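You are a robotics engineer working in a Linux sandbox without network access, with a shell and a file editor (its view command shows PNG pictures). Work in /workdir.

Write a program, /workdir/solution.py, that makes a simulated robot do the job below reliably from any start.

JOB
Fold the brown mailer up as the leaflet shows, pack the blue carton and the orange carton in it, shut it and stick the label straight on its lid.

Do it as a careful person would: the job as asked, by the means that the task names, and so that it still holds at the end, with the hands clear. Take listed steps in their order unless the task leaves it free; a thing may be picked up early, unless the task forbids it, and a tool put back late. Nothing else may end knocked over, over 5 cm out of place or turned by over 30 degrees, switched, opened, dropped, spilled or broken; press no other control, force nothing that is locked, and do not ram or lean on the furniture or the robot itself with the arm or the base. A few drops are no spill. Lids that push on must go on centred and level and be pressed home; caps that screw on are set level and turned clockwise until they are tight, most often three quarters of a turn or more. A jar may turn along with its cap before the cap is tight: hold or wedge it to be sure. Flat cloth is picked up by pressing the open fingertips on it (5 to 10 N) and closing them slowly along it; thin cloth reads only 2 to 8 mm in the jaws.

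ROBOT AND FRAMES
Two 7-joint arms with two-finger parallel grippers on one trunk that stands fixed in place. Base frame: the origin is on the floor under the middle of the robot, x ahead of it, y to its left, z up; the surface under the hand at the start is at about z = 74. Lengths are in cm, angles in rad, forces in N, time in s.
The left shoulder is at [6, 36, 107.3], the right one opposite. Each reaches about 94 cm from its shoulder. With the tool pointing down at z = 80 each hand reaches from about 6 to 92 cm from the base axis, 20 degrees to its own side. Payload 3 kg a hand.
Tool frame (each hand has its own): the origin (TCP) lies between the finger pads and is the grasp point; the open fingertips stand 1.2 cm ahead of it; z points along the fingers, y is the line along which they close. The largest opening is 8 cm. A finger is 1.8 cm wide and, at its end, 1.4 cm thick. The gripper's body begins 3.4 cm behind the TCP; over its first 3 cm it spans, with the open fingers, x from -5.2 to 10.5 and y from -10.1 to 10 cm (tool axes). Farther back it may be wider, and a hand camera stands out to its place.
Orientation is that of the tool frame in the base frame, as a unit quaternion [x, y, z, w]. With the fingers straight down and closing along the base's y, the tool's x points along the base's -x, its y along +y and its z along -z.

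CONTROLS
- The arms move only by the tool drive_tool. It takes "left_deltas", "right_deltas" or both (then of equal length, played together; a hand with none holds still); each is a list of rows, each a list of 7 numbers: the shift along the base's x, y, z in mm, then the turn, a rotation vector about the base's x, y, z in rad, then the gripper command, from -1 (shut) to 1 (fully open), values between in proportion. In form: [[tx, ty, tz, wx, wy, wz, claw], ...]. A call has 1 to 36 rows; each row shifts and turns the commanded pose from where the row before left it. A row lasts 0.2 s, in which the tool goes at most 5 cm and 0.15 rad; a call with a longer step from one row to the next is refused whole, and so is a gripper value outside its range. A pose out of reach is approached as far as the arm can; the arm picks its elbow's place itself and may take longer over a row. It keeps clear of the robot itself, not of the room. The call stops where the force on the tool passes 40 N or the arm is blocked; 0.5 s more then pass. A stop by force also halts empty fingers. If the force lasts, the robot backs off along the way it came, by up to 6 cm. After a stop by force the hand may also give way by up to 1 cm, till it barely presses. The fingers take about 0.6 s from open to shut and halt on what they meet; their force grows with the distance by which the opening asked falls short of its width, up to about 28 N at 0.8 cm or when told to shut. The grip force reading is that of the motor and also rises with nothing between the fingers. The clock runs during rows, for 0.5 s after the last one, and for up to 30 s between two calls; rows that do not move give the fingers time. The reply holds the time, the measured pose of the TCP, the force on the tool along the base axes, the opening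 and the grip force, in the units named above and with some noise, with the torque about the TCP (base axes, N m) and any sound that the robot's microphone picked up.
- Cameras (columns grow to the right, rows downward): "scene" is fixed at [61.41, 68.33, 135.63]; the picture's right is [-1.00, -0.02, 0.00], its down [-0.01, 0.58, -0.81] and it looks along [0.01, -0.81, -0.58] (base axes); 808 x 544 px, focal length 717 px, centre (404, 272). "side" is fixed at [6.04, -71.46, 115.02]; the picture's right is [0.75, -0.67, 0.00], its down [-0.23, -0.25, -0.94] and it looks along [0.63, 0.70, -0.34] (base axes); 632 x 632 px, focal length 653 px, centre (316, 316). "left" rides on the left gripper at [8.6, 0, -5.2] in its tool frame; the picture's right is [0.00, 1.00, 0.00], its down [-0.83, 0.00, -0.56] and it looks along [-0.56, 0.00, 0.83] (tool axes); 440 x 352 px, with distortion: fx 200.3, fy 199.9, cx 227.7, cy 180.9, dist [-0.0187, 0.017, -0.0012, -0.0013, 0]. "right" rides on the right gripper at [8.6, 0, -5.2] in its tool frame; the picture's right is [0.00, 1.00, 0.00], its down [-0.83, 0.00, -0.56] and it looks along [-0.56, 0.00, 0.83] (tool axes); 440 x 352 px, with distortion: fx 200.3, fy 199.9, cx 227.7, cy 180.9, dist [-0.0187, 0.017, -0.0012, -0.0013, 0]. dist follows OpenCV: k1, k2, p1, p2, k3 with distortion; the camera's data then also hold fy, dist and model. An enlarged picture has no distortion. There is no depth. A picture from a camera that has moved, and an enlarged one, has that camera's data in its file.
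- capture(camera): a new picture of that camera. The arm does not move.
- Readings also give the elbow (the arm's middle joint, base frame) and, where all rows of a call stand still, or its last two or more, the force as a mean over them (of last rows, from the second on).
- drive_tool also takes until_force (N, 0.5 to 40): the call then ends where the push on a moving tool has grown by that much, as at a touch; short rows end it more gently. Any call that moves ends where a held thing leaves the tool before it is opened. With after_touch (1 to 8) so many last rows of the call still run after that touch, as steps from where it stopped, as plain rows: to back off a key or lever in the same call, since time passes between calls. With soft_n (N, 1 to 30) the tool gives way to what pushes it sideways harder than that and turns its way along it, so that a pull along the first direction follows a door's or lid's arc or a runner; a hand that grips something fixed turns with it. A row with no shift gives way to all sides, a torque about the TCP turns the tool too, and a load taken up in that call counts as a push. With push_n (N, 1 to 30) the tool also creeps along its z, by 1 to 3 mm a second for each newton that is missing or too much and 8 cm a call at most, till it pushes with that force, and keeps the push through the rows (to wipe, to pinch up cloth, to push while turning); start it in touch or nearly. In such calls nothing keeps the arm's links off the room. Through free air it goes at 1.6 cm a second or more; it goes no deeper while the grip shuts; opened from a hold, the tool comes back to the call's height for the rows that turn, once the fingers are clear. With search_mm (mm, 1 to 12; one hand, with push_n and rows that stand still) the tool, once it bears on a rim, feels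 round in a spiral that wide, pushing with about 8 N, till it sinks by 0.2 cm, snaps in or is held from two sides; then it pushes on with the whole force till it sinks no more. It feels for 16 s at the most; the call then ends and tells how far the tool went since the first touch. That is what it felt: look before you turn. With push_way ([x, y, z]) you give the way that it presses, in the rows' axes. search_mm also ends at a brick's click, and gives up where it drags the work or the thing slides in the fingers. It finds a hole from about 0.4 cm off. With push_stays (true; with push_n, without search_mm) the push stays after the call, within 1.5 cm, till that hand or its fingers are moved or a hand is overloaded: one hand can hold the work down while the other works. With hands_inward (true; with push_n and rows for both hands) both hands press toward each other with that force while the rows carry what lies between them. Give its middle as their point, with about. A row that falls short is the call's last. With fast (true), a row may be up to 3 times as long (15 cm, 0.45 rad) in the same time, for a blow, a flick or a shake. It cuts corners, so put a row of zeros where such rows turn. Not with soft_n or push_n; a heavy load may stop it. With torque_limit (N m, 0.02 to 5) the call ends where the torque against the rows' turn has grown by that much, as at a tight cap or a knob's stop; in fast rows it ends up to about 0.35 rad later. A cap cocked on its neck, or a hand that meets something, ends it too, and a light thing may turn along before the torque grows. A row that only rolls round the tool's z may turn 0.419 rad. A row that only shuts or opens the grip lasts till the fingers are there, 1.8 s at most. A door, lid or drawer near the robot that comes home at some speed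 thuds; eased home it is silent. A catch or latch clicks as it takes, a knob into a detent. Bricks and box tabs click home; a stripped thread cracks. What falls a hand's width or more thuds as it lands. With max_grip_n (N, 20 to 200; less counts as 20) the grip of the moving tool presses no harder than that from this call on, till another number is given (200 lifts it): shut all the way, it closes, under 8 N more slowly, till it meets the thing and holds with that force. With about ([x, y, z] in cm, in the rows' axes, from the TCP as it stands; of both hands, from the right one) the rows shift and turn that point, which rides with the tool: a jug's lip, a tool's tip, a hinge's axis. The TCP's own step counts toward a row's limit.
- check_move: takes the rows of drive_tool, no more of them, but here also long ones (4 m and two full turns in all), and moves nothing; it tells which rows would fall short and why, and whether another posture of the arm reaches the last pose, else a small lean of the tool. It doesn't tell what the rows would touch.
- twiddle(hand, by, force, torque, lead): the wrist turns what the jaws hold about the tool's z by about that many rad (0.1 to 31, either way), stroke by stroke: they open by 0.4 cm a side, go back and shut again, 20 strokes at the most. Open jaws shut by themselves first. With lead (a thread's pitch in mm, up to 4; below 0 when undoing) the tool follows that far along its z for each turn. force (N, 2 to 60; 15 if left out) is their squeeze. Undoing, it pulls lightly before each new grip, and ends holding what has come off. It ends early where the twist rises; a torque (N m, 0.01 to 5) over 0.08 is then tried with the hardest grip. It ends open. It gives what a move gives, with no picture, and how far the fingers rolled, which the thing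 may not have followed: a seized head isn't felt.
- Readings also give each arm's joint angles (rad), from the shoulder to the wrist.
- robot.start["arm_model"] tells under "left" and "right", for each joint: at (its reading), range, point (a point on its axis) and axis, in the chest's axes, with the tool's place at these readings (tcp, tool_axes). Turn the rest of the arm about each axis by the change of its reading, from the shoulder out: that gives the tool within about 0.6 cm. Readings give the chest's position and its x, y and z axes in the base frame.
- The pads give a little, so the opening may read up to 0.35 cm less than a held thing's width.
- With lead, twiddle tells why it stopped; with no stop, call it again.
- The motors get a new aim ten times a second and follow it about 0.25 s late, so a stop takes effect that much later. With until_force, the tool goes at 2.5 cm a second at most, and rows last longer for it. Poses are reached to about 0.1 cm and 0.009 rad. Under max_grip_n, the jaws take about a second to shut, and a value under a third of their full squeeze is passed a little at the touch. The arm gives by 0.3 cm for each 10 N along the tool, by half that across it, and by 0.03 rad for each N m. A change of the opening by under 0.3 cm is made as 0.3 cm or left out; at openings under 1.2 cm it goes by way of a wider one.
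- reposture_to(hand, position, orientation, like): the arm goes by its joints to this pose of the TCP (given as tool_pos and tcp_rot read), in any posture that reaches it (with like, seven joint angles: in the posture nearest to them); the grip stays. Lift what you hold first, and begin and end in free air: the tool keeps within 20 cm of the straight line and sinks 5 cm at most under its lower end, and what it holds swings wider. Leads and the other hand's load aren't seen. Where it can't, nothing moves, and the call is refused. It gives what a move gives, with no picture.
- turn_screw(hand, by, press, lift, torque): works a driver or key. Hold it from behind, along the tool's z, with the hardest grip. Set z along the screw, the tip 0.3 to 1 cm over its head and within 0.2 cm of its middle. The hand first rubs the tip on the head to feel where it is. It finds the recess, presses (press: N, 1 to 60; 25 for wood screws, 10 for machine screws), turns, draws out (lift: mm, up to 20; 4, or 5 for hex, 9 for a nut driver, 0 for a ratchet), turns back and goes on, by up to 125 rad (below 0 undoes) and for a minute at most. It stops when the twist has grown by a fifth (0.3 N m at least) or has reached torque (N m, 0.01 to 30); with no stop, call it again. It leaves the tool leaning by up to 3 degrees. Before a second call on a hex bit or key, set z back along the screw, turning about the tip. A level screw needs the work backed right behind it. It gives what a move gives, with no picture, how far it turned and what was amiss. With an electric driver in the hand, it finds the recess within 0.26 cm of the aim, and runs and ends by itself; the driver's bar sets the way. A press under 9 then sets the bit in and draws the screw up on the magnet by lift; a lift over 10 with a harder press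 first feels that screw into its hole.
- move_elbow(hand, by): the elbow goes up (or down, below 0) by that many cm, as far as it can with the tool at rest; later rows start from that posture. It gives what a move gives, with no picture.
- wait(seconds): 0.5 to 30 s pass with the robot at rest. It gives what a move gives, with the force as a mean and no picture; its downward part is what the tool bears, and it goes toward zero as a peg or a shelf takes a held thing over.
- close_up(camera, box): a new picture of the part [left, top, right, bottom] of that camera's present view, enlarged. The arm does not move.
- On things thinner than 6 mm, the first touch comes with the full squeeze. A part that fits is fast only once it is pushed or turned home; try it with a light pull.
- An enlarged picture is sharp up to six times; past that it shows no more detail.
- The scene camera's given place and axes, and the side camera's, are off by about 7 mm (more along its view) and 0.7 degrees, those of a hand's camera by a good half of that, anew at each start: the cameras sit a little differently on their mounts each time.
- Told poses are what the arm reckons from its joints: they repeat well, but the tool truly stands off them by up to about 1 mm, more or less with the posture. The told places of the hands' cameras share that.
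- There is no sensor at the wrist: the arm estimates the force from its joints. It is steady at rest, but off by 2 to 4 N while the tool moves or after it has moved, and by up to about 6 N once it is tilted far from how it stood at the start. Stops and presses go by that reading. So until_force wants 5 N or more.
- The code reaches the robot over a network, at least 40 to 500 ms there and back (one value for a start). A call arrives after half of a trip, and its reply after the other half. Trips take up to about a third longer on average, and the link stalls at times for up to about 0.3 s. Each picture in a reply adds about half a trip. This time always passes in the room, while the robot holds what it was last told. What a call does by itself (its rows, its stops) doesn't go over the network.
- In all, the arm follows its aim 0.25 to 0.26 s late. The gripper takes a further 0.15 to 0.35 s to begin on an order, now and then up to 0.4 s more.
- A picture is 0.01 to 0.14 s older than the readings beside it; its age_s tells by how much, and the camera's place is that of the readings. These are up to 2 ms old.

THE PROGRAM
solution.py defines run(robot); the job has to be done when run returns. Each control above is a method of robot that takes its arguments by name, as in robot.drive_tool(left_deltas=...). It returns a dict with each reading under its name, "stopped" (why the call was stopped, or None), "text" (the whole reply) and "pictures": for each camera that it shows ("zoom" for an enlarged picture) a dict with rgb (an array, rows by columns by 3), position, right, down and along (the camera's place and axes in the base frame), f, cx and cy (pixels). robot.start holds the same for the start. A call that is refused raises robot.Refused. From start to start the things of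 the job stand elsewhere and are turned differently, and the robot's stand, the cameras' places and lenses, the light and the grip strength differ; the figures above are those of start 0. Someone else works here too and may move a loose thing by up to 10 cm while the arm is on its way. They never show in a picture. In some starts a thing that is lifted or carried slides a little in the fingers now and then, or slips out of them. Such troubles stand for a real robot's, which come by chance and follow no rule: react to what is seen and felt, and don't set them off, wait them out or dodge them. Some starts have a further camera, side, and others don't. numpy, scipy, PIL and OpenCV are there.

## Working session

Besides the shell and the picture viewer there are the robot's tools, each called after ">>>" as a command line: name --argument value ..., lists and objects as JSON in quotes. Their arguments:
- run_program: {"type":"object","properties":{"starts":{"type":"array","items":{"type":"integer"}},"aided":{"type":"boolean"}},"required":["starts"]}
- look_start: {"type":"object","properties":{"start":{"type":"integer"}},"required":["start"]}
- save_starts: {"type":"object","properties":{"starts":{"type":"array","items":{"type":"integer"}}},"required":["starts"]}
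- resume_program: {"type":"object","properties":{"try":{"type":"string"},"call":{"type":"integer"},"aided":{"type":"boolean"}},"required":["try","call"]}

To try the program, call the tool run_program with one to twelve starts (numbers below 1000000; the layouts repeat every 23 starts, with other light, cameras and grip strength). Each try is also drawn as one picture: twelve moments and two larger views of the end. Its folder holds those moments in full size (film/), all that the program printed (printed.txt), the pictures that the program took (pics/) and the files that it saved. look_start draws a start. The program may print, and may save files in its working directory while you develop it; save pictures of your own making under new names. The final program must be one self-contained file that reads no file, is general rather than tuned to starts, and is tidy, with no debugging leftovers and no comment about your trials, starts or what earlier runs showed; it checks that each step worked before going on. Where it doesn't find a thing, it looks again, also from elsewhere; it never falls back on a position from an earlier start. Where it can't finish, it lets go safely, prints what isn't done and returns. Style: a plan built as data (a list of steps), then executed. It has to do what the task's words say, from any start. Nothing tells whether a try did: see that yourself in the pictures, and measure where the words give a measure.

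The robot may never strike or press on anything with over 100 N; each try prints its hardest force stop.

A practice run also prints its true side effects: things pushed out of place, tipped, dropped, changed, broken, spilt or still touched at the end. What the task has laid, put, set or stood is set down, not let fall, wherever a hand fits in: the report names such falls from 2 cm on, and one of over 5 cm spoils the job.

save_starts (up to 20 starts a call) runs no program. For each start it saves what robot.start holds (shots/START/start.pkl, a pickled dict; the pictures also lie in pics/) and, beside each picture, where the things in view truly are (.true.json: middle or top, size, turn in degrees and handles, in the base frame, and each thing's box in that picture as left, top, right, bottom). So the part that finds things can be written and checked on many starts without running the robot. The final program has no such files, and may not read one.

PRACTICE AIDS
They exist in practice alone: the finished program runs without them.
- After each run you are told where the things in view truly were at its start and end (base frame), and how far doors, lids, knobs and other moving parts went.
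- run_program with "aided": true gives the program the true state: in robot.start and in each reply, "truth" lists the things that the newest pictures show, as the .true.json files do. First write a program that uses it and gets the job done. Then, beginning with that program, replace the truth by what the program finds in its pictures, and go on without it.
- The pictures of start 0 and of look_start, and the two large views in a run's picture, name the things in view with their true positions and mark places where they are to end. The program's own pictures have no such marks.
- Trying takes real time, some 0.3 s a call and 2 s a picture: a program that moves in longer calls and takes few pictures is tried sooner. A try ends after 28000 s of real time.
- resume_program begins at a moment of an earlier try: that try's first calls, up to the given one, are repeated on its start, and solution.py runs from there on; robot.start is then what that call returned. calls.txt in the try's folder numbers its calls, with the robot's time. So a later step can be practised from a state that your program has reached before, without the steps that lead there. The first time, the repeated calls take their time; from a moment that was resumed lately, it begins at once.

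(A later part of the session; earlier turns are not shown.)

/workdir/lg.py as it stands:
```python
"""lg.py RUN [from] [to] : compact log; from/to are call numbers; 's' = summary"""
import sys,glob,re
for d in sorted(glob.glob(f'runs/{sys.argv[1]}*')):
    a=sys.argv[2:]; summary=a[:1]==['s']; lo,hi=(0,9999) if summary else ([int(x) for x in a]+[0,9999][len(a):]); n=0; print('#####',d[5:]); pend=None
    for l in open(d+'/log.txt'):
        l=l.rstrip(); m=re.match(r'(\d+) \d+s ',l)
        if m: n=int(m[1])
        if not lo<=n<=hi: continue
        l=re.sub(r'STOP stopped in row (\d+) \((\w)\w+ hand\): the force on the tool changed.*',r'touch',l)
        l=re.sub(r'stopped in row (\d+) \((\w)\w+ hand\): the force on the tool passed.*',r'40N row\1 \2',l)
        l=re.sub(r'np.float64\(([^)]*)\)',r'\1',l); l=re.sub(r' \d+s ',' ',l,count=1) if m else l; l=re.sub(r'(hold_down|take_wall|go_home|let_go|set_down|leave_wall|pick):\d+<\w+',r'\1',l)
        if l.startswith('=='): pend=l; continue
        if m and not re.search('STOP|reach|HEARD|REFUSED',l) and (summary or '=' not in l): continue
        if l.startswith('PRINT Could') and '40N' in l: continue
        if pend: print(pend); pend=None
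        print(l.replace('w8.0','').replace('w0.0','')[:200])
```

>>> run_program --starts '[115,120,121,124,130,132,133,134]' --aided true

```text
start 115: the program ran to its end; ended at 747 s after 386 calls; force stops 1, the hardest at 41 N; side effects: none; picture: runs/074_start115/film.png
truly, at the start (base frame, cm): brown mailer middle [59.4, -3.4, 74.1], turned -157.0 degrees; blue carton middle [61.6, -42.1, 75.1], turned 76.0 degrees; brown mailer inside top [59.6, -3.8, 74.3], turned -157.0 degrees; orange carton middle [51.9, -35.4, 75.1], turned 75.0 degrees; label middle [69.2, 24.1, 81.5], turned -77.0 degrees; brown mailer front wall middle [56.3, 4.0, 74.1], turned to 0.0 degrees (shut 90.0, open 0.0); brown mailer right front ear middle [46.3, -0.3, 74.1], turned to -0.0 degrees (shut 90.0, open 0.0); brown mailer right lid wing middle [56.7, -21.9, 74.1], turned to 0.0 degrees (shut 90.0, open 0.0); brown mailer left front ear middle [66.3, 8.1, 74.1], turned to -0.0 degrees (shut 90.0, open 0.0); brown mailer tuck flap middle [68.5, -25.0, 74.1], turned to -0.0 degrees (shut 90.0, open 0.0); brown mailer right outer wall middle [48.8, -7.8, 74.1], turned to -0.0 degrees (shut 90.0, open 0.0); brown mailer right wall top middle [46.0, -9.0, 74.1], turned to -0.0 degrees (shut 90.0, open 0.0); brown mailer lid middle [65.6, -18.1, 74.1], turned to -0.0 degrees (shut 90.0, open 0.0); brown mailer left outer wall middle [70.0, 1.1, 74.1], turned to -0.0 degrees (shut 90.0, open 0.0); brown mailer right inner wall middle [43.3, -10.1, 74.1], turned to -0.0 degrees (shut 90.0, open 0.0); brown mailer right back ear middle [52.5, -14.9, 74.1], turned to 0.0 degrees (shut 90.0, open 0.0)
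truly, at the end (base frame, cm): brown mailer middle [56.5, -8.3, 74.1], turned -94.0 degrees; blue carton middle [58.6, -4.5, 75.4], turned 86.0 degrees; orange carton middle [58.1, -11.1, 75.4], turned 86.0 degrees; label middle [69.2, 24.1, 81.5], turned -77.0 degrees; brown mailer left lid wing middle [59.5, -0.6, 84.3], turned to 82.9 degrees (shut 90.0, open 0.0); brown mailer right lid wing middle [58.3, -16.4, 84.3], turned to 84.5 degrees (shut 90.0, open 0.0); brown mailer left wall top middle [57.1, 0.2, 79.5], turned to 89.1 degrees (shut 90.0, open 0.0); label feeder middle [73.6, 25.2, 77.7], turned -77.0 degrees; brown mailer right wall top middle [55.9, -16.8, 79.5], turned to 89.3 degrees (shut 90.0, open 0.0); brown mailer left outer wall middle [57.2, 0.5, 76.8], turned to 89.5 degrees (shut 90.0, open 0.0); brown mailer tuck flap middle [58.1, -8.5, 91.4], turned to 31.1 degrees (shut 90.0, open 0.0); brown mailer right outer wall middle [55.9, -17.2, 76.8], turned to 89.5 degrees (shut 90.0, open 0.0); brown mailer right inner wall middle [55.9, -16.5, 76.9], turned to 89.9 degrees (shut 90.0, open 0.0); brown mailer lid middle [60.8, -8.7, 84.6], turned to 11.9 degrees (shut 90.0, open 0.0); brown mailer right front ear middle [52.8, -16.6, 76.7], turned to 89.5 degrees (shut 90.0, open 0.0); brown mailer back wall middle [61.9, -8.7, 76.8], turned to 90.1 degrees (shut 90.0, open 0.0)
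truly, parts that move: brown mailer front wall turns from 90 (shut) to 0 (open) degrees: 0 at the start, -0.1 to 149.5 on the way, 89.7 at the end; brown mailer right front ear turns from 90 (shut) to 0 (open) degrees: -0 at the start, -38.4 to 149.1 on the way, 89.5 at the end; brown mailer right lid wing turns from 90 (shut) to 0 (open) degrees: 0 at the start, -10.6 to 151.6 on the way, 84.5 at the end; brown mailer left front ear turns from 90 (shut) to 0 (open) degrees: -0 at the start, -38.4 to 149 on the way, 89.5 at the end; brown mailer tuck flap turns from 90 (shut) to 0 (open) degrees: -0 at the start, -0 to 66.1 on the way, 31.1 at the end; brown mailer right outer wall turns from 90 (shut) to 0 (open) degrees: -0 at the start, -0.1 to 90.1 on the way, 89.5 at the end; brown mailer right wall top turns from 90 (shut) to 0 (open) degrees: -0 at the start, -0.4 to 98.6 on the way, 89.3 at the end; brown mailer lid turns from 90 (shut) to 0 (open) degrees: -0 at the start, -20.3 to 26 on the way, 11.9 at the end
GAVE UP shut the lid every try has failed

start 120: the program ran to its end; ended at 262 s after 172 calls; force stops 0; side effects: pk mailer right dust is still touched; picture: runs/074_start120/film.png
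truly, at the start (base frame, cm): brown mailer middle [61.5, -18.7, 74.1], turned -90.0 degrees; blue carton middle [87.7, -40.8, 75.1], turned -156.0 degrees; brown mailer inside top [61.9, -18.7, 74.3], turned -90.0 degrees; orange carton middle [70.3, -44.8, 75.1], turned -93.0 degrees; label middle [59.9, 14.6, 81.5], turned -105.0 degrees; label feeder middle [64.3, 13.4, 77.7], turned -105.0 degrees; brown mailer left inner wall middle [61.3, -1.3, 74.1], turned to 0.0 degrees (shut 90.0, open 0.0); brown mailer left wall top middle [61.4, -4.2, 74.1], turned to 0.0 degrees (shut 90.0, open 0.0); brown mailer left back ear middle [69.3, -7.8, 74.1], turned to 0.0 degrees (shut 90.0, open 0.0); brown mailer left outer wall middle [61.4, -7.2, 74.1], turned to -0.0 degrees (shut 90.0, open 0.0); brown mailer left lid wing middle [77.4, -9.0, 74.1], turned to 0.0 degrees (shut 90.0, open 0.0); brown mailer right inner wall middle [61.6, -36.1, 74.1], turned to 0.0 degrees (shut 90.0, open 0.0); brown mailer left front ear middle [53.5, -7.9, 74.1], turned to -0.0 degrees (shut 90.0, open 0.0); brown mailer right front ear middle [53.6, -29.6, 74.1], turned to -0.0 degrees (shut 90.0, open 0.0); brown mailer right wall top middle [61.6, -33.2, 74.1], turned to 0.0 degrees (shut 90.0, open 0.0); brown mailer right outer wall middle [61.5, -30.2, 74.1], turned to -0.0 degrees (shut 90.0, open 0.0)
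truly, at the end (base frame, cm): brown mailer middle [50.9, -23.8, 74.1], turned -93.0 degrees; blue carton middle [83.0, -48.0, 75.1], turned 90.0 degrees; brown mailer inside top [51.3, -23.8, 74.3], turned -93.0 degrees; orange carton middle [50.5, -50.0, 75.1], turned 0.0 degrees; label middle [59.9, 14.6, 81.5], turned -105.0 degrees; brown mailer right lid wing middle [48.2, -33.3, 81.7], turned to 10.7 degrees (shut 90.0, open 0.0); brown mailer right front ear middle [44.2, -34.2, 76.6], turned to -12.5 degrees (shut 90.0, open 0.0); brown mailer left lid wing middle [49.6, -14.1, 81.9], turned to 0.6 degrees (shut 90.0, open 0.0); brown mailer right outer wall middle [50.2, -35.3, 74.2], turned to 0.1 degrees (shut 90.0, open 0.0); brown mailer right back ear middle [54.0, -34.9, 76.0], turned to -0.2 degrees (shut 90.0, open 0.0); brown mailer right wall top middle [50.0, -38.3, 74.2], turned to 0.3 degrees (shut 90.0, open 0.0); brown mailer lid middle [49.1, -23.7, 81.8], turned to 4.0 degrees (shut 90.0, open 0.0); brown mailer left back ear middle [55.3, -13.2, 76.0], turned to 0.1 degrees (shut 90.0, open 0.0); brown mailer right inner wall middle [49.9, -41.2, 74.2], turned to 0.0 degrees (shut 90.0, open 0.0); brown mailer back wall middle [54.5, -24.0, 76.2], turned to 131.2 degrees (shut 90.0, open 0.0); brown mailer front wall middle [45.3, -23.5, 76.8], turned to 85.5 degrees (shut 90.0, open 0.0)
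truly, parts that move: brown mailer left inner wall turns from 90 (shut) to 0 (open) degrees: 0 at the start, 0 to 1.3 on the way, 0.4 at the end; brown mailer left wall top turns from 90 (shut) to 0 (open) degrees: 0 at the start, -0.2 to 1.7 on the way, -0.2 at the end; brown mailer left back ear turns from 90 (shut) to 0 (open) degrees: 0 at the start, 0 to 0.2 on the way, 0.1 at the end; brown mailer left outer wall turns from 90 (shut) to 0 (open) degrees: -0 at the start, -0.3 to 3.5 on the way, -0 at the end; brown mailer left lid wing turns from 90 (shut) to 0 (open) degrees: 0 at the start, 0 to 0.6 on the way, 0.6 at the end; brown mailer right inner wall turns from 90 (shut) to 0 (open) degrees: 0 at the start, 0 to 0 on the way, 0 at the end; brown mailer left front ear turns from 90 (shut) to 0 (open) degrees: -0 at the start, -27.9 to 0.8 on the way, -12.6 at the end; brown mailer right front ear turns from 90 (shut) to 0 (open) degrees: -0 at the start, -27.9 to -0 on the way, -12.5 at the end
GAVE UP fold the back wall up a pose is out of reach

start 121: the program ran to its end; ended at 536 s after 282 calls; force stops 0; side effects: none; picture: runs/074_start121/film.png
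truly, at the start (base frame, cm): brown mailer middle [64.8, -10.6, 74.1], turned -123.0 degrees; blue carton middle [91.1, -35.6, 75.1], turned 12.0 degrees; brown mailer inside top [65.2, -10.8, 74.3], turned -123.0 degrees; orange carton middle [68.2, -38.1, 75.1], turned 36.0 degrees; label middle [71.3, 21.8, 81.5], turned -62.0 degrees; brown mailer right inner wall middle [55.4, -25.2, 74.1], turned to 0.0 degrees (shut 90.0, open 0.0); brown mailer right wall top middle [57.0, -22.8, 74.1], turned to 0.0 degrees (shut 90.0, open 0.0); brown mailer right outer wall middle [58.6, -20.3, 74.1], turned to -0.0 degrees (shut 90.0, open 0.0); brown mailer right back ear middle [65.6, -24.0, 74.1], turned to 0.0 degrees (shut 90.0, open 0.0); brown mailer right front ear middle [52.3, -15.4, 74.1], turned to -0.0 degrees (shut 90.0, open 0.0); brown mailer right lid wing middle [73.1, -27.4, 74.1], turned to 0.0 degrees (shut 90.0, open 0.0); brown mailer left front ear middle [64.1, 2.8, 74.1], turned to -0.0 degrees (shut 90.0, open 0.0); brown mailer back wall middle [71.6, -15.0, 74.1], turned to -0.0 degrees (shut 90.0, open 0.0); brown mailer front wall middle [58.1, -6.3, 74.1], turned to 0.0 degrees (shut 90.0, open 0.0); label feeder middle [75.3, 24.0, 77.7], turned -62.0 degrees; brown mailer lid middle [78.2, -19.3, 74.1], turned to -0.0 degrees (shut 90.0, open 0.0)
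truly, at the end (base frame, cm): brown mailer middle [57.6, -7.9, 74.1], turned -87.0 degrees; blue carton middle [85.1, -35.4, 75.1], turned 0.0 degrees; brown mailer inside top [58.0, -7.9, 74.3], turned -87.0 degrees; orange carton middle [72.0, -43.4, 75.1], turned -1.0 degrees; label middle [71.3, 21.8, 81.5], turned -62.0 degrees; brown mailer right lid wing middle [64.2, -17.3, 84.8], turned to -1.4 degrees (shut 90.0, open 0.0); brown mailer left lid wing middle [63.2, 2.0, 84.8], turned to 1.2 degrees (shut 90.0, open 0.0); brown mailer right wall top middle [58.0, -16.5, 79.5], turned to 87.4 degrees (shut 90.0, open 0.0); label feeder middle [75.3, 24.0, 77.7], turned -62.0 degrees; brown mailer left wall top middle [57.2, 0.6, 79.5], turned to 80.2 degrees (shut 90.0, open 0.0); brown mailer right back ear middle [61.1, -16.3, 76.7], turned to 89.5 degrees (shut 90.0, open 0.0); brown mailer right outer wall middle [58.0, -16.8, 76.8], turned to 89.5 degrees (shut 90.0, open 0.0); brown mailer left back ear middle [60.3, 0.7, 76.7], turned to 89.5 degrees (shut 90.0, open 0.0); brown mailer right inner wall middle [58.0, -16.1, 76.9], turned to 91.8 degrees (shut 90.0, open 0.0); brown mailer left outer wall middle [57.2, 0.9, 76.8], turned to 89.5 degrees (shut 90.0, open 0.0); brown mailer tuck flap middle [64.5, -7.6, 92.1], turned to -0.0 degrees (shut 90.0, open 0.0)
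truly, parts that move: brown mailer right inner wall turns from 90 (shut) to 0 (open) degrees: 0 at the start, 0 to 98.7 on the way, 91.8 at the end; brown mailer right wall top turns from 90 (shut) to 0 (open) degrees: 0 at the start, -0.4 to 98.9 on the way, 87.4 at the end; brown mailer right outer wall turns from 90 (shut) to 0 (open) degrees: -0 at the start, -0 to 90.2 on the way, 89.5 at the end; brown mailer right back ear turns from 90 (shut) to 0 (open) degrees: 0 at the start, -34.1 to 151.1 on the way, 89.5 at the end; brown mailer right front ear turns from 90 (shut) to 0 (open) degrees: -0 at the start, -28 to 151.1 on the way, 89.5 at the end; brown mailer right lid wing turns from 90 (shut) to 0 (open) degrees: 0 at the start, -10.3 to 19.3 on the way, -1.4 at the end; brown mailer left front ear turns from 90 (shut) to 0 (open) degrees: -0 at the start, -28 to 147.8 on the way, 89.5 at the end; brown mailer back wall turns from 90 (shut) to 0 (open) degrees: -0 at the start, -0 to 150.2 on the way, 88 at the end
GAVE UP pack the blue carton every try has failed

start 124: the program ran to its end; ended at 230 s after 147 calls; force stops 1, the hardest at 40 N; side effects: pk mailer right dust is still touched; picture: runs/074_start124/film.png
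truly, at the start (base frame, cm): brown mailer middle [67.0, -21.6, 74.1], turned 40.0 degrees; blue carton middle [61.9, -47.2, 75.1], turned -39.0 degrees; brown mailer inside top [66.7, -21.3, 74.3], turned 40.0 degrees; orange carton middle [77.8, -40.6, 75.1], turned 12.0 degrees; label middle [69.1, 9.8, 81.5], turned -121.0 degrees; brown mailer left inner wall middle [53.6, -32.7, 74.1], turned to 0.0 degrees (shut 90.0, open 0.0); brown mailer left wall top middle [55.8, -30.9, 74.1], turned to 0.0 degrees (shut 90.0, open 0.0); brown mailer tuck flap middle [52.0, -3.5, 74.1], turned to -0.0 degrees (shut 90.0, open 0.0); brown mailer left front ear middle [63.7, -34.6, 74.1], turned to -0.0 degrees (shut 90.0, open 0.0); brown mailer left outer wall middle [58.1, -29.0, 74.1], turned to -0.0 degrees (shut 90.0, open 0.0); brown mailer right lid wing middle [64.1, -3.1, 74.1], turned to 0.0 degrees (shut 90.0, open 0.0); brown mailer lid middle [56.8, -9.3, 74.1], turned to -0.0 degrees (shut 90.0, open 0.0); label feeder middle [73.0, 7.5, 77.7], turned -121.0 degrees; brown mailer left back ear middle [53.6, -22.4, 74.1], turned to 0.0 degrees (shut 90.0, open 0.0); brown mailer left lid wing middle [49.3, -15.4, 74.1], turned to 0.0 degrees (shut 90.0, open 0.0); brown mailer back wall middle [61.8, -15.4, 74.1], turned to -0.0 degrees (shut 90.0, open 0.0)
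truly, at the end (base frame, cm): brown mailer middle [51.0, -25.7, 74.1], turned -91.0 degrees; blue carton middle [49.6, -52.5, 75.1], turned -90.0 degrees; brown mailer inside top [51.4, -25.7, 74.3], turned -91.0 degrees; orange carton middle [78.8, -50.6, 75.1], turned 90.0 degrees; label middle [69.1, 9.8, 81.5], turned -121.0 degrees; brown mailer right lid wing middle [48.7, -35.2, 81.6], turned to 10.5 degrees (shut 90.0, open 0.0); brown mailer right front ear middle [44.6, -36.3, 76.6], turned to -17.7 degrees (shut 90.0, open 0.0); brown mailer left lid wing middle [49.2, -16.0, 81.9], turned to 0.5 degrees (shut 90.0, open 0.0); brown mailer right outer wall middle [50.8, -37.2, 74.2], turned to 0.2 degrees (shut 90.0, open 0.0); brown mailer right back ear middle [54.6, -36.5, 76.0], turned to -0.2 degrees (shut 90.0, open 0.0); brown mailer right wall top middle [50.8, -40.1, 74.2], turned to 0.0 degrees (shut 90.0, open 0.0); brown mailer left back ear middle [54.8, -14.9, 76.0], turned to 0.2 degrees (shut 90.0, open 0.0); brown mailer lid middle [49.1, -25.6, 81.8], turned to 4.0 degrees (shut 90.0, open 0.0); brown mailer right inner wall middle [50.7, -43.1, 74.2], turned to 0.0 degrees (shut 90.0, open 0.0); brown mailer back wall middle [54.6, -25.7, 76.2], turned to 131.4 degrees (shut 90.0, open 0.0); brown mailer front wall middle [45.4, -25.6, 76.8], turned to 86.6 degrees (shut 90.0, open 0.0)
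truly, parts that move: brown mailer left inner wall turns from 90 (shut) to 0 (open) degrees: 0 at the start, 0 to 1.4 on the way, 0.5 at the end; brown mailer left wall top turns from 90 (shut) to 0 (open) degrees: 0 at the start, -0.3 to 1.8 on the way, -0.3 at the end; brown mailer tuck flap turns from 90 (shut) to 0 (open) degrees: -0 at the start, -0 to 0.1 on the way, 0.1 at the end; brown mailer left front ear turns from 90 (shut) to 0 (open) degrees: -0 at the start, -41.6 to 0.1 on the way, -17.7 at the end; brown mailer left outer wall turns from 90 (shut) to 0 (open) degrees: -0 at the start, -0.2 to 3.7 on the way, -0.1 at the end; brown mailer right lid wing turns from 90 (shut) to 0 (open) degrees: 0 at the start, 0 to 19.3 on the way, 10.5 at the end; brown mailer lid turns from 90 (shut) to 0 (open) degrees: -0 at the start, -0 to 7.9 on the way, 4 at the end; brown mailer left back ear turns from 90 (shut) to 0 (open) degrees: 0 at the start, 0 to 1.3 on the way, 0.2 at the end
GAVE UP fold the back wall up a pose is out of reach

start 130: the program ran to its end; ended at 378 s after 209 calls; force stops 4, the hardest at 40 N; side effects: none; picture: runs/074_start130/film.png
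truly, at the start (base frame, cm): brown mailer middle [61.4, 11.5, 74.1], turned -163.0 degrees; blue carton middle [48.6, -24.5, 75.1], turned 69.0 degrees; brown mailer inside top [61.5, 11.1, 74.3], turned -163.0 degrees; orange carton middle [60.5, -28.7, 75.1], turned 91.0 degrees; label middle [51.9, 32.8, 81.5], turned -68.0 degrees; brown mailer right lid wing middle [57.0, -6.7, 74.1], turned to 0.0 degrees (shut 90.0, open 0.0); brown mailer tuck flap middle [68.4, -10.9, 74.1], turned to -0.0 degrees (shut 90.0, open 0.0); brown mailer lid middle [66.2, -3.8, 74.1], turned to -0.0 degrees (shut 90.0, open 0.0); label feeder middle [56.1, 34.5, 77.7], turned -68.0 degrees; brown mailer right back ear middle [53.4, 0.7, 74.1], turned to 0.0 degrees (shut 90.0, open 0.0); brown mailer front wall middle [59.0, 19.1, 74.1], turned to 0.0 degrees (shut 90.0, open 0.0); brown mailer right front ear middle [48.7, 15.8, 74.1], turned to -0.0 degrees (shut 90.0, open 0.0); brown mailer back wall middle [63.8, 3.8, 74.1], turned to -0.0 degrees (shut 90.0, open 0.0); brown mailer right outer wall middle [50.5, 8.0, 74.1], turned to -0.0 degrees (shut 90.0, open 0.0); brown mailer left front ear middle [69.4, 22.3, 74.1], turned to -0.0 degrees (shut 90.0, open 0.0); brown mailer right wall top middle [47.6, 7.1, 74.1], turned to 0.0 degrees (shut 90.0, open 0.0)
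truly, at the end (base frame, cm): brown mailer middle [53.7, -4.1, 74.2], turned -90.0 degrees; blue carton middle [45.7, -28.9, 75.1], turned 90.0 degrees; brown mailer inside top [54.1, -4.1, 74.3], turned -90.0 degrees; orange carton middle [61.7, -36.0, 75.1], turned 90.0 degrees; label middle [51.9, 32.8, 81.5], turned -68.0 degrees; brown mailer right front ear middle [50.2, -12.7, 77.0], turned to 87.1 degrees (shut 90.0, open 0.0); brown mailer left inner wall middle [53.9, 13.3, 74.2], turned to 0.3 degrees (shut 90.0, open 0.0); brown mailer left wall top middle [53.9, 10.4, 74.2], turned to -0.4 degrees (shut 90.0, open 0.0); brown mailer left lid wing middle [61.7, 5.5, 84.5], turned to 0.3 degrees (shut 90.0, open 0.0); brown mailer right lid wing middle [61.4, -13.8, 84.5], turned to 5.6 degrees (shut 90.0, open 0.0); brown mailer left outer wall middle [53.8, 7.4, 74.2], turned to 0.0 degrees (shut 90.0, open 0.0); brown mailer left back ear middle [60.3, 6.7, 76.5], turned to -11.2 degrees (shut 90.0, open 0.0); brown mailer left front ear middle [47.4, 6.7, 76.5], turned to -14.3 degrees (shut 90.0, open 0.0); brown mailer right back ear middle [57.4, -12.7, 77.1], turned to 86.6 degrees (shut 90.0, open 0.0); brown mailer right outer wall middle [53.6, -15.6, 74.1], turned to 0.0 degrees (shut 90.0, open 0.0); brown mailer right wall top middle [53.6, -18.6, 74.1], turned to 0.0 degrees (shut 90.0, open 0.0)
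truly, parts that move: brown mailer right lid wing turns from 90 (shut) to 0 (open) degrees: 0 at the start, 0 to 19.6 on the way, 5.6 at the end; brown mailer tuck flap turns from 90 (shut) to 0 (open) degrees: -0 at the start, -0 to -0 on the way, -0 at the end; brown mailer lid turns from 90 (shut) to 0 (open) degrees: -0 at the start, -0.2 to 8 on the way, -0.2 at the end; brown mailer right back ear turns from 90 (shut) to 0 (open) degrees: 0 at the start, -29.2 to 148.3 on the way, 86.6 at the end; brown mailer front wall turns from 90 (shut) to 0 (open) degrees: 0 at the start, 0 to 148 on the way, 84.1 at the end; brown mailer right front ear turns from 90 (shut) to 0 (open) degrees: -0 at the start, -32.3 to 149.5 on the way, 87.1 at the end; brown mailer back wall turns from 90 (shut) to 0 (open) degrees: -0 at the start, -0.1 to 148.9 on the way, 76.5 at the end; brown mailer right outer wall turns from 90 (shut) to 0 (open) degrees: -0 at the start, -0 to 0.3 on the way, 0 at the end
GAVE UP fold the right ears in a pose is out of reach

start 132: the program ran to its end; ended at 691 s after 349 calls; force stops 2, the hardest at 44 N; side effects: none; picture: runs/074_start132/film.png
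truly, at the start (base frame, cm): brown mailer middle [66.9, 11.1, 74.1], turned -148.0 degrees; blue carton middle [59.0, -31.4, 75.1], turned -41.0 degrees; brown mailer inside top [67.2, 10.8, 74.3], turned -148.0 degrees; orange carton middle [59.4, -13.3, 75.1], turned 109.0 degrees; label middle [76.4, 32.0, 81.5], turned -88.0 degrees; brown mailer right lid wing middle [67.2, -7.6, 74.1], turned to 0.0 degrees (shut 90.0, open 0.0); brown mailer left front ear middle [72.0, 23.5, 74.1], turned to -0.0 degrees (shut 90.0, open 0.0); label feeder middle [81.0, 32.2, 77.7], turned -88.0 degrees; brown mailer front wall middle [62.7, 17.9, 74.1], turned to 0.0 degrees (shut 90.0, open 0.0); brown mailer tuck flap middle [79.3, -8.9, 74.1], turned to -0.0 degrees (shut 90.0, open 0.0); brown mailer right back ear middle [61.9, -1.3, 74.1], turned to 0.0 degrees (shut 90.0, open 0.0); brown mailer lid middle [75.3, -2.5, 74.1], turned to -0.0 degrees (shut 90.0, open 0.0); brown mailer right front ear middle [53.6, 12.1, 74.1], turned to -0.0 degrees (shut 90.0, open 0.0); brown mailer left outer wall middle [76.7, 17.2, 74.1], turned to -0.0 degrees (shut 90.0, open 0.0); brown mailer left wall top middle [79.3, 18.7, 74.1], turned to 0.0 degrees (shut 90.0, open 0.0); brown mailer left inner wall middle [81.8, 20.3, 74.1], turned to 0.0 degrees (shut 90.0, open 0.0)
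truly, at the end (base frame, cm): brown mailer middle [55.3, 5.9, 74.1], turned -94.0 degrees; blue carton middle [57.3, 10.0, 75.4], turned -94.0 degrees; orange carton middle [56.9, 3.3, 75.4], turned 86.0 degrees; label middle [76.4, 32.0, 81.5], turned -88.0 degrees; brown mailer left lid wing middle [55.6, 13.7, 80.9], turned to 87.7 degrees (shut 90.0, open 0.0); brown mailer left wall top middle [55.8, 14.4, 79.5], turned to 89.0 degrees (shut 90.0, open 0.0); brown mailer right lid wing middle [54.5, -1.9, 80.9], turned to 87.7 degrees (shut 90.0, open 0.0); brown mailer right wall top middle [54.7, -2.6, 79.5], turned to 88.5 degrees (shut 90.0, open 0.0); brown mailer left outer wall middle [55.8, 14.7, 76.8], turned to 89.5 degrees (shut 90.0, open 0.0); brown mailer left inner wall middle [55.8, 14.0, 76.9], turned to 90.2 degrees (shut 90.0, open 0.0); brown mailer right outer wall middle [54.7, -2.9, 76.8], turned to 89.5 degrees (shut 90.0, open 0.0); label feeder middle [81.0, 32.2, 77.7], turned -88.0 degrees; brown mailer lid middle [56.2, 5.8, 82.4], turned to 55.0 degrees (shut 90.0, open 0.0); brown mailer tuck flap middle [50.0, 6.2, 86.6], turned to -1.1 degrees (shut 90.0, open 0.0); brown mailer back wall middle [60.6, 5.5, 76.8], turned to 91.0 degrees (shut 90.0, open 0.0); brown mailer front wall middle [49.9, 6.2, 76.8], turned to 89.9 degrees (shut 90.0, open 0.0)
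truly, parts that move: brown mailer right lid wing turns from 90 (shut) to 0 (open) degrees: 0 at the start, -10.1 to 151.3 on the way, 87.7 at the end; brown mailer left front ear turns from 90 (shut) to 0 (open) degrees: -0 at the start, -33.4 to 150.4 on the way, 89.5 at the end; brown mailer front wall turns from 90 (shut) to 0 (open) degrees: 0 at the start, -0.2 to 148.3 on the way, 89.9 at the end; brown mailer tuck flap turns from 90 (shut) to 0 (open) degrees: -0 at the start, -1.2 to 11.4 on the way, -1.1 at the end; brown mailer right back ear turns from 90 (shut) to 0 (open) degrees: 0 at the start, -35.4 to 147.4 on the way, 89.5 at the end; brown mailer lid turns from 90 (shut) to 0 (open) degrees: -0 at the start, -19.6 to 88.3 on the way, 55 at the end; brown mailer right front ear turns from 90 (shut) to 0 (open) degrees: -0 at the start, -33.4 to 148.1 on the way, 89.5 at the end; brown mailer left outer wall turns from 90 (shut) to 0 (open) degrees: -0 at the start, -0.3 to 90 on the way, 89.5 at the end
GAVE UP shut the lid every try has failed

start 133: the program ran to its end; ended at 789 s after 408 calls; force stops 5, the hardest at 42 N; side effects: none; picture: runs/074_start133/film.png
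truly, at the start (base frame, cm): brown mailer middle [67.5, 5.0, 74.1], turned 158.0 degrees; blue carton middle [67.7, -26.9, 75.1], turned -151.0 degrees; brown mailer inside top [67.4, 4.6, 74.3], turned 158.0 degrees; orange carton middle [82.9, -19.1, 75.1], turned -167.0 degrees; label middle [87.8, 42.0, 81.5], turned -114.0 degrees; brown mailer right front ear middle [60.5, 16.4, 74.1], turned to -0.0 degrees (shut 90.0, open 0.0); brown mailer tuck flap middle [58.7, -16.8, 74.1], turned to -0.0 degrees (shut 90.0, open 0.0); brown mailer front wall middle [70.6, 12.4, 74.1], turned to 0.0 degrees (shut 90.0, open 0.0); brown mailer lid middle [61.5, -9.8, 74.1], turned to -0.0 degrees (shut 90.0, open 0.0); brown mailer right wall top middle [54.1, 10.4, 74.1], turned to -0.0 degrees (shut 90.0, open 0.0); brown mailer right inner wall middle [51.4, 11.5, 74.1], turned to -0.0 degrees (shut 90.0, open 0.0); brown mailer right outer wall middle [56.9, 9.3, 74.1], turned to -0.0 degrees (shut 90.0, open 0.0); brown mailer right lid wing middle [52.6, -6.3, 74.1], turned to 0.0 degrees (shut 90.0, open 0.0); brown mailer left lid wing middle [70.4, -13.5, 74.1], turned to 0.0 degrees (shut 90.0, open 0.0); brown mailer back wall middle [64.5, -2.5, 74.1], turned to -0.0 degrees (shut 90.0, open 0.0); brown mailer right back ear middle [54.5, 1.7, 74.1], turned to 0.0 degrees (shut 90.0, open 0.0)
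truly, at the end (base frame, cm): brown mailer middle [58.5, 8.0, 74.1], turned -90.0 degrees; blue carton middle [60.2, 12.0, 75.4], turned 90.0 degrees; orange carton middle [60.3, 5.5, 75.4], turned -90.0 degrees; label middle [87.8, 42.0, 81.5], turned -114.0 degrees; brown mailer right lid wing middle [58.4, 0.3, 81.0], turned to 87.6 degrees (shut 90.0, open 0.0); brown mailer left lid wing middle [58.3, 15.8, 81.0], turned to 87.6 degrees (shut 90.0, open 0.0); brown mailer right wall top middle [58.6, -0.5, 79.5], turned to 86.1 degrees (shut 90.0, open 0.0); brown mailer left wall top middle [58.5, 16.6, 79.5], turned to 89.3 degrees (shut 90.0, open 0.0); brown mailer right outer wall middle [58.6, -0.8, 76.8], turned to 89.5 degrees (shut 90.0, open 0.0); brown mailer left outer wall middle [58.5, 16.9, 76.8], turned to 89.5 degrees (shut 90.0, open 0.0); brown mailer left inner wall middle [58.5, 16.2, 76.9], turned to 89.9 degrees (shut 90.0, open 0.0); brown mailer tuck flap middle [53.5, 8.0, 86.9], turned to -1.3 degrees (shut 90.0, open 0.0); brown mailer lid middle [59.6, 8.0, 82.5], turned to 53.7 degrees (shut 90.0, open 0.0); brown mailer back wall middle [63.9, 8.1, 76.8], turned to 91.0 degrees (shut 90.0, open 0.0); brown mailer front wall middle [53.2, 8.0, 76.8], turned to 90.4 degrees (shut 90.0, open 0.0); label feeder middle [91.9, 40.1, 77.7], turned -114.0 degrees
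truly, parts that move: brown mailer right front ear turns from 90 (shut) to 0 (open) degrees: -0 at the start, -0.8 to 147.6 on the way, 89.5 at the end; brown mailer tuck flap turns from 90 (shut) to 0 (open) degrees: -0 at the start, -1.7 to 12.7 on the way, -1.3 at the end; brown mailer front wall turns from 90 (shut) to 0 (open) degrees: 0 at the start, -0.1 to 133.1 on the way, 90.4 at the end; brown mailer lid turns from 90 (shut) to 0 (open) degrees: -0 at the start, -20.5 to 88.4 on the way, 53.7 at the end; brown mailer right wall top turns from 90 (shut) to 0 (open) degrees: -0 at the start, -0.4 to 99.1 on the way, 86.1 at the end; brown mailer right inner wall turns from 90 (shut) to 0 (open) degrees: -0 at the start, -0 to 99.5 on the way, 93.1 at the end; brown mailer right outer wall turns from 90 (shut) to 0 (open) degrees: -0 at the start, -0.1 to 90.4 on the way, 89.5 at the end; brown mailer right lid wing turns from 90 (shut) to 0 (open) degrees: 0 at the start, -10.4 to 151.5 on the way, 87.6 at the end
GAVE UP shut the lid every try has failed

start 134: the program ran to its end; ended at 72 s after 59 calls; force stops 0; side effects: none; picture: runs/074_start134/film.png
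truly, at the start (base frame, cm): brown mailer middle [58.1, -18.9, 74.1], turned -23.0 degrees; blue carton middle [52.2, -37.7, 75.1], turned 80.0 degrees; brown mailer inside top [58.2, -18.5, 74.3], turned -23.0 degrees; orange carton middle [76.6, -37.8, 75.1], turned 46.0 degrees; label middle [49.9, 9.9, 81.5], turned -65.0 degrees; label feeder middle [54.0, 11.8, 77.7], turned -65.0 degrees; brown mailer left lid wing middle [55.4, -0.4, 74.1], turned to 0.0 degrees (shut 90.0, open 0.0); brown mailer tuck flap middle [67.1, 2.8, 74.1], turned to -0.0 degrees (shut 90.0, open 0.0); brown mailer lid middle [64.2, -4.2, 74.1], turned to -0.0 degrees (shut 90.0, open 0.0); brown mailer left back ear middle [51.1, -7.4, 74.1], turned to 0.0 degrees (shut 90.0, open 0.0); brown mailer back wall middle [61.2, -11.4, 74.1], turned to -0.0 degrees (shut 90.0, open 0.0); brown mailer right lid wing middle [73.1, -7.8, 74.1], turned to 0.0 degrees (shut 90.0, open 0.0); brown mailer left outer wall middle [47.4, -14.4, 74.1], turned to -0.0 degrees (shut 90.0, open 0.0); brown mailer left wall top middle [44.7, -13.3, 74.1], turned to 0.0 degrees (shut 90.0, open 0.0); brown mailer right back ear middle [71.1, -15.8, 74.1], turned to 0.0 degrees (shut 90.0, open 0.0); brown mailer left inner wall middle [42.0, -12.2, 74.1], turned to 0.0 degrees (shut 90.0, open 0.0)
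truly, at the end (base frame, cm): brown mailer middle [58.1, -18.9, 74.1], turned -23.0 degrees; blue carton middle [82.6, -47.5, 75.1], turned 89.0 degrees; brown mailer inside top [58.2, -18.5, 74.3], turned -23.0 degrees; orange carton middle [72.2, -47.5, 75.1], turned 90.0 degrees; label middle [49.9, 9.9, 81.5], turned -65.0 degrees; label feeder middle [54.0, 11.8, 77.7], turned -65.0 degrees; brown mailer right front ear middle [65.0, -30.4, 74.1], turned to -0.0 degrees (shut 90.0, open 0.0); brown mailer tuck flap middle [67.1, 2.8, 74.1], turned to -0.0 degrees (shut 90.0, open 0.0); brown mailer left lid wing middle [55.4, -0.4, 74.1], turned to 0.0 degrees (shut 90.0, open 0.0); brown mailer front wall middle [55.0, -26.3, 74.1], turned to 0.0 degrees (shut 90.0, open 0.0); brown mailer right outer wall middle [68.7, -23.3, 74.1], turned to -0.0 degrees (shut 90.0, open 0.0); brown mailer lid middle [64.2, -4.2, 74.1], turned to -0.0 degrees (shut 90.0, open 0.0); brown mailer right wall top middle [71.4, -24.5, 74.1], turned to 0.0 degrees (shut 90.0, open 0.0); brown mailer right inner wall middle [74.1, -25.6, 74.1], turned to 0.0 degrees (shut 90.0, open 0.0); brown mailer right lid wing middle [73.1, -7.8, 74.1], turned to 0.0 degrees (shut 90.0, open 0.0); brown mailer left back ear middle [51.1, -7.4, 74.1], turned to 0.0 degrees (shut 90.0, open 0.0)
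truly, parts that move: brown mailer left lid wing turns from 90 (shut) to 0 (open) degrees: 0 at the start, 0 to 0 on the way, 0 at the end; brown mailer tuck flap turns from 90 (shut) to 0 (open) degrees: -0 at the start, -0 to -0 on the way, -0 at the end; brown mailer lid turns from 90 (shut) to 0 (open) degrees: -0 at the start, -0 to -0 on the way, -0 at the end; brown mailer left back ear turns from 90 (shut) to 0 (open) degrees: 0 at the start, 0 to 0 on the way, 0 at the end; brown mailer back wall turns from 90 (shut) to 0 (open) degrees: -0 at the start, -0 to -0 on the way, -0 at the end; brown mailer right lid wing turns from 90 (shut) to 0 (open) degrees: 0 at the start, 0 to 0 on the way, 0 at the end; brown mailer left outer wall turns from 90 (shut) to 0 (open) degrees: -0 at the start, -0 to -0 on the way, -0 at the end; brown mailer left wall top turns from 90 (shut) to 0 (open) degrees: 0 at the start, 0 to 0 on the way, 0 at the end
GAVE UP move the orange carton aside every try has failed
```

```bash
cd /workdir; python3 lg.py 074_start115 s; python3 lg.py 074_start132 s;  python3 lg.py 074_start133 s
```

```text
##### 074_start115
== 0 find the things (call 0)
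SURVEY box [ 0.13  0.04 -0.14] [ 0.33 -0.16  0.96] [ 0.01 -0.25 -0.1 ] label [ 0.3  0.4 -1. ]
  edge 44.25 site {'x': 51.15, 'y': -8, 'z': 74.0, 'yaw': -90} bench 58
LOOK 14s err [ 0.13  0.04 -0.14]
== 2 move the orange carton aside (call 14)
LOOK 38s err [0. 0. 0.]
== 3 slide the mailer to the table's edge (call 29)
LOOK 64s err [-2.24 -0.37 19.06]
LOOK 86s err [-1.55 -0.2   3.  ]
LOOK 107s err [-0.75  0.    3.  ]
LOOK 127s err [-0.45  0.    3.  ]
LOOK 151s err [-0.05  0.    1.  ]
== 4 fold the front wall up (call 103)
LOOK 186s err [-0.2 -0.1  1. ] fw=87 Lfe=-16 Rfe=-16
== 5 raise the back wall (call 119)
LOOK 234s err [ 0.1 -0.3 -1. ] bw=41 Rw=8
== 6 fold the back wall up (call 140)
LOOK 287s err [0.7 0.2 5. ] Lbe=-14 Rbe=-14
== 7 draw the mailer to the bench (call 163)
LOOK 307s err [0.6 0.  1. ] fw=81 bw=76
== 8 fold the right ears in (call 177)
LOOK 354s err [-0.1  0.   0. ] Rfe=87 Rbe=89
== 9 fold the left ears in (call 197)
LOOK 402s err [-0.1  0.   0. ] Lfe=87 Lbe=88
== 10 fold and lock the left side (call 217)
234 press_side:1361<lock_side:1343 L[-2,0,7]w0.9 bw=88 Lt=81 Li=100 M=(57.6,-8.1,0.2,-91) HEARD click, click
LOOK 470s err [0.1 0.1 0. ] fw=88 bw=88 Lo=89 Lt=89 Li=90
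== 11 fold and lock the right side (call 247)
264 press_side:1361<lock_side:1343 R[-1,-1,6]w0.9 Rfe=90 Rbe=90 Ro=90 Rt=81 Ri=99 HEARD click, click
LOOK 536s err [0. 0. 0.] l=-7 Rfe=90 Ro=90 Rt=89 Ri=90 Rw=-2
== 12 pack the blue carton (call 276)
LOOK 569s err [0. 0. 0.]
== 13 pack the orange carton (call 294)
PRINT Could not pack the orange carton this time: the carton is not in the fingers.
LOOK 584s err [0. 0. 0.]
LOOK 617s err [0. 0. 0.]
== 14 fold the left wing (call 326)
LOOK 651s err [0.9 0.2 3. ] l=-3 Lw=83
== 15 fold the right wing (call 342)
LOOK 694s err [0. 0. 0.] l=0 tf=1 Rw=84
== 16 shut the lid (call 360)
362 shut_lid:1392 L[0,-1,-2] bw=90 l=13 tf=14 M=(56.5,-8.3,0.1,-94) B=(58.6,-4.4,1.4,86) O=(58.1,-11.1,1.4,86) STOP 40N row7 l
LOOK 719s err [0.1 0.  0. ] l=13 tf=14
378 shut_lid:1395 L[0,-1,1]  left hand out of reach, approached as far as the arm can: row 3 (row 3: the arm is stretched; short by 0.3 cm and 0.035 rad)
PRINT Could not shut the lid this time: a pose is out of reach.
LOOK 745s err [0. 0. 0.] l=12 tf=31
GAVE UP shut the lid every try has failed
PRINT GAVE UP shut the lid every try has failed
##### 074_start132
== 0 find the things (call 0)
SURVEY box [ 0.09  0.08 -0.1 ] [ 0.04 -0.09  0.56] [-0.   -0.06 -0.3 ] label [-0.4  0.  -2. ]
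  edge 49.25 site {'x': 56.15, 'y': 6, 'z': 74.0, 'yaw': -90} bench 58
LOOK 14s err [ 0.09  0.08 -0.1 ]
== 2 move the orange carton aside (call 14)
LOOK 37s err [0. 0. 0.]
== 3 slide the mailer to the table's edge (call 29)
LOOK 52s err [-2.3  -1.67  3.  ]
LOOK 68s err [-2.06 -1.93  3.  ]
LOOK 86s err [-0.93 -2.57 -2.  ]
LOOK 113s err [-3.65 -4.5  41.  ]
81 slide:1190 L[0,-1,1]w1.0  STOP 40N row4 l
LOOK 134s err [-0.55  0.1   2.  ]
== 4 fold the front wall up (call 92)
LOOK 168s err [-0.2  0.1 -1. ] fw=86 Lfe=-15 Rfe=-15
== 5 raise the back wall (call 107)
LOOK 213s err [ 0.3 -0.3 -1. ] bw=40 Rw=7
== 6 fold the back wall up (call 127)
LOOK 264s err [0.8 0.1 6. ] Lbe=-14 Rbe=-14
== 7 draw the mailer to the bench (call 149)
LOOK 281s err [0.6 0.  1. ] fw=81 bw=73
== 8 fold the right ears in (call 162)
LOOK 327s err [-0.1  0.  -1. ] Rfe=86 Rbe=86
== 9 fold the left ears in (call 181)
LOOK 374s err [-0.2  0.   1. ] Lfe=88 Lbe=87
== 10 fold and lock the left side (call 201)
218 press_side:1361<lock_side:1343 L[0,-3,8]w0.9 bw=87 Lt=82 Li=98 M=(57.6,6.0,0.2,-91) HEARD click, click
LOOK 438s err [0.3 0.1 1. ] fw=88 bw=88 Lo=89 Lt=89 Li=90
== 11 fold and lock the right side (call 230)
247 press_side:1361<lock_side:1343 R[1,-1,6]w0.9 Rt=82 Ri=98 M=(57.4,5.8,0.1,-92) HEARD click, click
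LOOK 504s err [-0.1  0.1  0. ] l=-7 Rfe=90 Rbe=90 Ro=90 Rt=88 Ri=91 Rw=-2
== 12 pack the blue carton (call 259)
LOOK 534s err [0. 0. 0.]
== 13 pack the orange carton (call 276)
LOOK 560s err [0. 0. 0.]
== 14 fold the left wing (call 292)
LOOK 592s err [1.  0.1 3. ] l=-2 Lw=84
== 15 fold the right wing (call 307)
LOOK 632s err [ 1.  -0.2 -3. ] tf=1 Rw=84
== 16 shut the lid (call 324)
326 shut_lid:1392 L[0,-1,0] fw=90 l=12 tf=0 Lw=84 M=(55.5,5.9,0.1,-91) B=(57.5,10.0,1.4,-91) O=(57.3,3.4,1.4,88) STOP 40N row6 l
LOOK 654s err [ 0.  0. -1.] l=12
LOOK 690s err [0.2 0.  3. ] l=55 tf=-1 Lw=88 Rw=88
GAVE UP shut the lid every try has failed
PRINT GAVE UP shut the lid every try has failed
##### 074_start133
== 0 find the things (call 0)
SURVEY box [ 0.18  0.13 -0.04] [ 0.16 -0.01 -1.5 ] [0.27 0.04 0.51] label [0.2 0.5 0. ]
  edge 54.25 site {'x': 61.15, 'y': 8, 'z': 74.0, 'yaw': -90} bench 61.15
LOOK 14s err [ 0.18  0.13 -0.04]
== 2 move the orange carton aside (call 14)
LOOK 36s err [0. 0. 0.]
== 3 slide the mailer to the table's edge (call 28)
LOOK 57s err [0.14 4.9  7.  ]
51 slide:1195 L[2,2,1] R[1,0,1] M=(68.6,9.8,0.2,164) STOP 40N row4 r
LOOK 85s err [-0.2 -0.5 -1. ]
72 slide:1195 L[0,1,0] R[0,1,2] M=(65.8,13.2,0.2,-174) STOP 40N row13 r
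LOOK 116s err [  2.8  -3.4 -22. ]
LOOK 141s err [-0.21 -0.14  2.  ]
LOOK 162s err [-0.15  0.1   3.  ]
119 slide:1190 R[1,1,1]  STOP 40N row5 r
LOOK 183s err [-0.05  0.2   2.  ]
== 4 fold the front wall up (call 128)
135 fold_front:1207 R[0,-1,3] fw=133 Lfe=-1 Rfe=-1 M=(61.5,7.7,0.1,-91) STOP 40N row15 l
LOOK 214s err [-2.1  0.1 -2. ] fw=77
== 5 raise the back wall (call 146)
LOOK 260s err [ 0.2 -0.3 -1. ] bw=40 Rw=7
== 6 fold the back wall up (call 166)
LOOK 313s err [0.9 0.1 6. ] Lbe=-15 Rbe=-15
== 7 draw the mailer to the bench (call 188)
LOOK 332s err [ 0.05 -0.1   0.  ] bw=75
== 8 fold the right ears in (call 201)
LOOK 377s err [-0.1  0.  -1. ] Rfe=86 Rbe=88
== 9 fold the left ears in (call 219)
LOOK 424s err [-0.2  0.   1. ] Lfe=86 Lbe=88
== 10 fold and lock the left side (call 238)
255 press_side:1361<lock_side:1343 L[2,-2,5]w0.9 bw=88 Lt=82 Li=99 HEARD click, click
LOOK 494s err [0.  0.1 0. ] fw=88 bw=88 Lfe=89 Lo=89 Lt=90 Li=90
== 11 fold and lock the right side (call 267)
283 press_side:1360<lock_side:1343 R[-1,0,2]w2.3 Rfe=89 Rbe=89 Ro=88 Rt=88 Ri=72 M=(61.4,7.8,0.2,-90) STOP stopped in row 3 (right hand): the held thing left the tool; the commanded pose is now the me
285 press_side:1361<lock_side:1343 R[0,1,2]w0.9 Lo=90 Rfe=90 Rbe=90 Ro=90 Rt=81 Ri=100 M=(61.4,7.9,0.2,-90) HEARD click, click
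LOOK 565s err [ 0.8 -0.1 -4. ] Rfe=90 Ro=90 Rt=86 Ri=93 Rw=-1
== 12 pack the blue carton (call 298)
LOOK 597s err [0. 0. 0.] l=-7
== 13 pack the orange carton (call 316)
321 pick:1156 R[1,0,0]w3.5 O=(82.7,-24.1,1.1,-91) STOP stopped in row 1 (right hand): the held thing left the tool; the commanded pose is now the measured one
322 pick:1156 R[1,0,0]w3.9  STOP stopped in row 1 (right hand): the held thing left the tool; the commanded pose is now the measured one
PRINT Could not pack the orange carton this time: the carton is not in the fingers.
LOOK 619s err [0. 0. 0.]
LOOK 648s err [0. 0. 0.]
== 14 fold the left wing (call 347)
LOOK 683s err [1.4 0.3 3. ] l=-2 Lw=84
== 15 fold the right wing (call 363)
LOOK 727s err [ 0.5 -0.1 -2. ] tf=1 Rw=83
== 16 shut the lid (call 381)
383 shut_lid:1392 L[-1,0,-3] l=12 tf=0 M=(58.8,7.9,0.1,-87) B=(60.4,12.0,1.4,93) O=(60.7,5.5,1.4,-87) STOP 40N row6 l
LOOK 751s err [-0.1  0.   0. ] l=12
LOOK 788s err [ 0.3 -0.1  3. ] l=54 tf=-1 Lw=88 Rw=88
GAVE UP shut the lid every try has failed
PRINT GAVE UP shut the lid every try has failed
```

```bash
cd /workdir && python3 lg.py 074_start115 29 103 | cut -c1-130; python3 lg.py 074_start133 28 128 | cut -c1-130; python3 lg.py 074_start132 60 92 | cut -c1-130
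```

```text
##### 074_start115
38 slide:1195 L[1,-2,0] R[-4,2,4] Ri=1 M=(53.4,-7.2,0.2,-113)
LOOK 64s err [-2.24 -0.37 19.06]
52 slide:1195 L[0,-1,1] R[-2,2,1] Lfe=1 M=(52.7,-7.8,0.2,-93)
LOOK 86s err [-1.55 -0.2   3.  ]
67 slide:1195 L[0,0,0] R[-2,0,1] Lfe=0 M=(51.9,-8.0,0.2,-93)
LOOK 107s err [-0.75  0.    3.  ]
82 slide:1195 L[1,-1,0] R[0,-1,0] M=(51.6,-8.0,0.2,-93)
LOOK 127s err [-0.45  0.    3.  ]
97 slide:1195 L[0,-2,0] R[0,1,1] M=(51.2,-8.0,0.2,-91)
LOOK 151s err [-0.05  0.    1.  ]
##### 074_start133
37 slide:1195 L[2,-2,-2] R[-3,3,5] M=(68.4,9.3,0.2,163)
LOOK 57s err [0.14 4.9  7.  ]
51 slide:1195 L[2,2,1] R[1,0,1] M=(68.6,9.8,0.2,164) STOP 40N row4 r
LOOK 85s err [-0.2 -0.5 -1. ]
70 slide:1190 R[-2,1,4] M=(68.6,9.9,0.2,164) touch
71 slide:1192 R[-1,2,2] M=(68.6,9.8,0.2,164)
72 slide:1195 L[0,1,0] R[0,1,2] M=(65.8,13.2,0.2,-174) STOP 40N row13 r
LOOK 116s err [  2.8  -3.4 -22. ]
93 slide:1195 L[0,-1,1] R[0,1,0] M=(61.9,10.7,0.2,-116)
LOOK 141s err [-0.21 -0.14  2.  ]
107 slide:1195 L[2,-1,-2] R[-1,2,0] Rbe=1 M=(61.3,7.9,0.2,-93)
LOOK 162s err [-0.15  0.1   3.  ]
119 slide:1190 R[1,1,1]  STOP 40N row5 r
123 slide:1195 L[1,0,0] R[2,1,3] M=(61.2,7.8,0.2,-92)
LOOK 183s err [-0.05  0.2   2.  ]
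##### 074_start132
70 slide:1195 L[1,-1,0] R[-3,1,5] M=(59.8,10.5,0.2,-131)
LOOK 113s err [-3.65 -4.5  41.  ]
81 slide:1190 L[0,-1,1]w1.0  STOP 40N row4 l
87 slide:1195 L[0,0,0] R[0,0,1] M=(56.7,5.9,0.2,-92)
LOOK 134s err [-0.55  0.1   2.  ]
```

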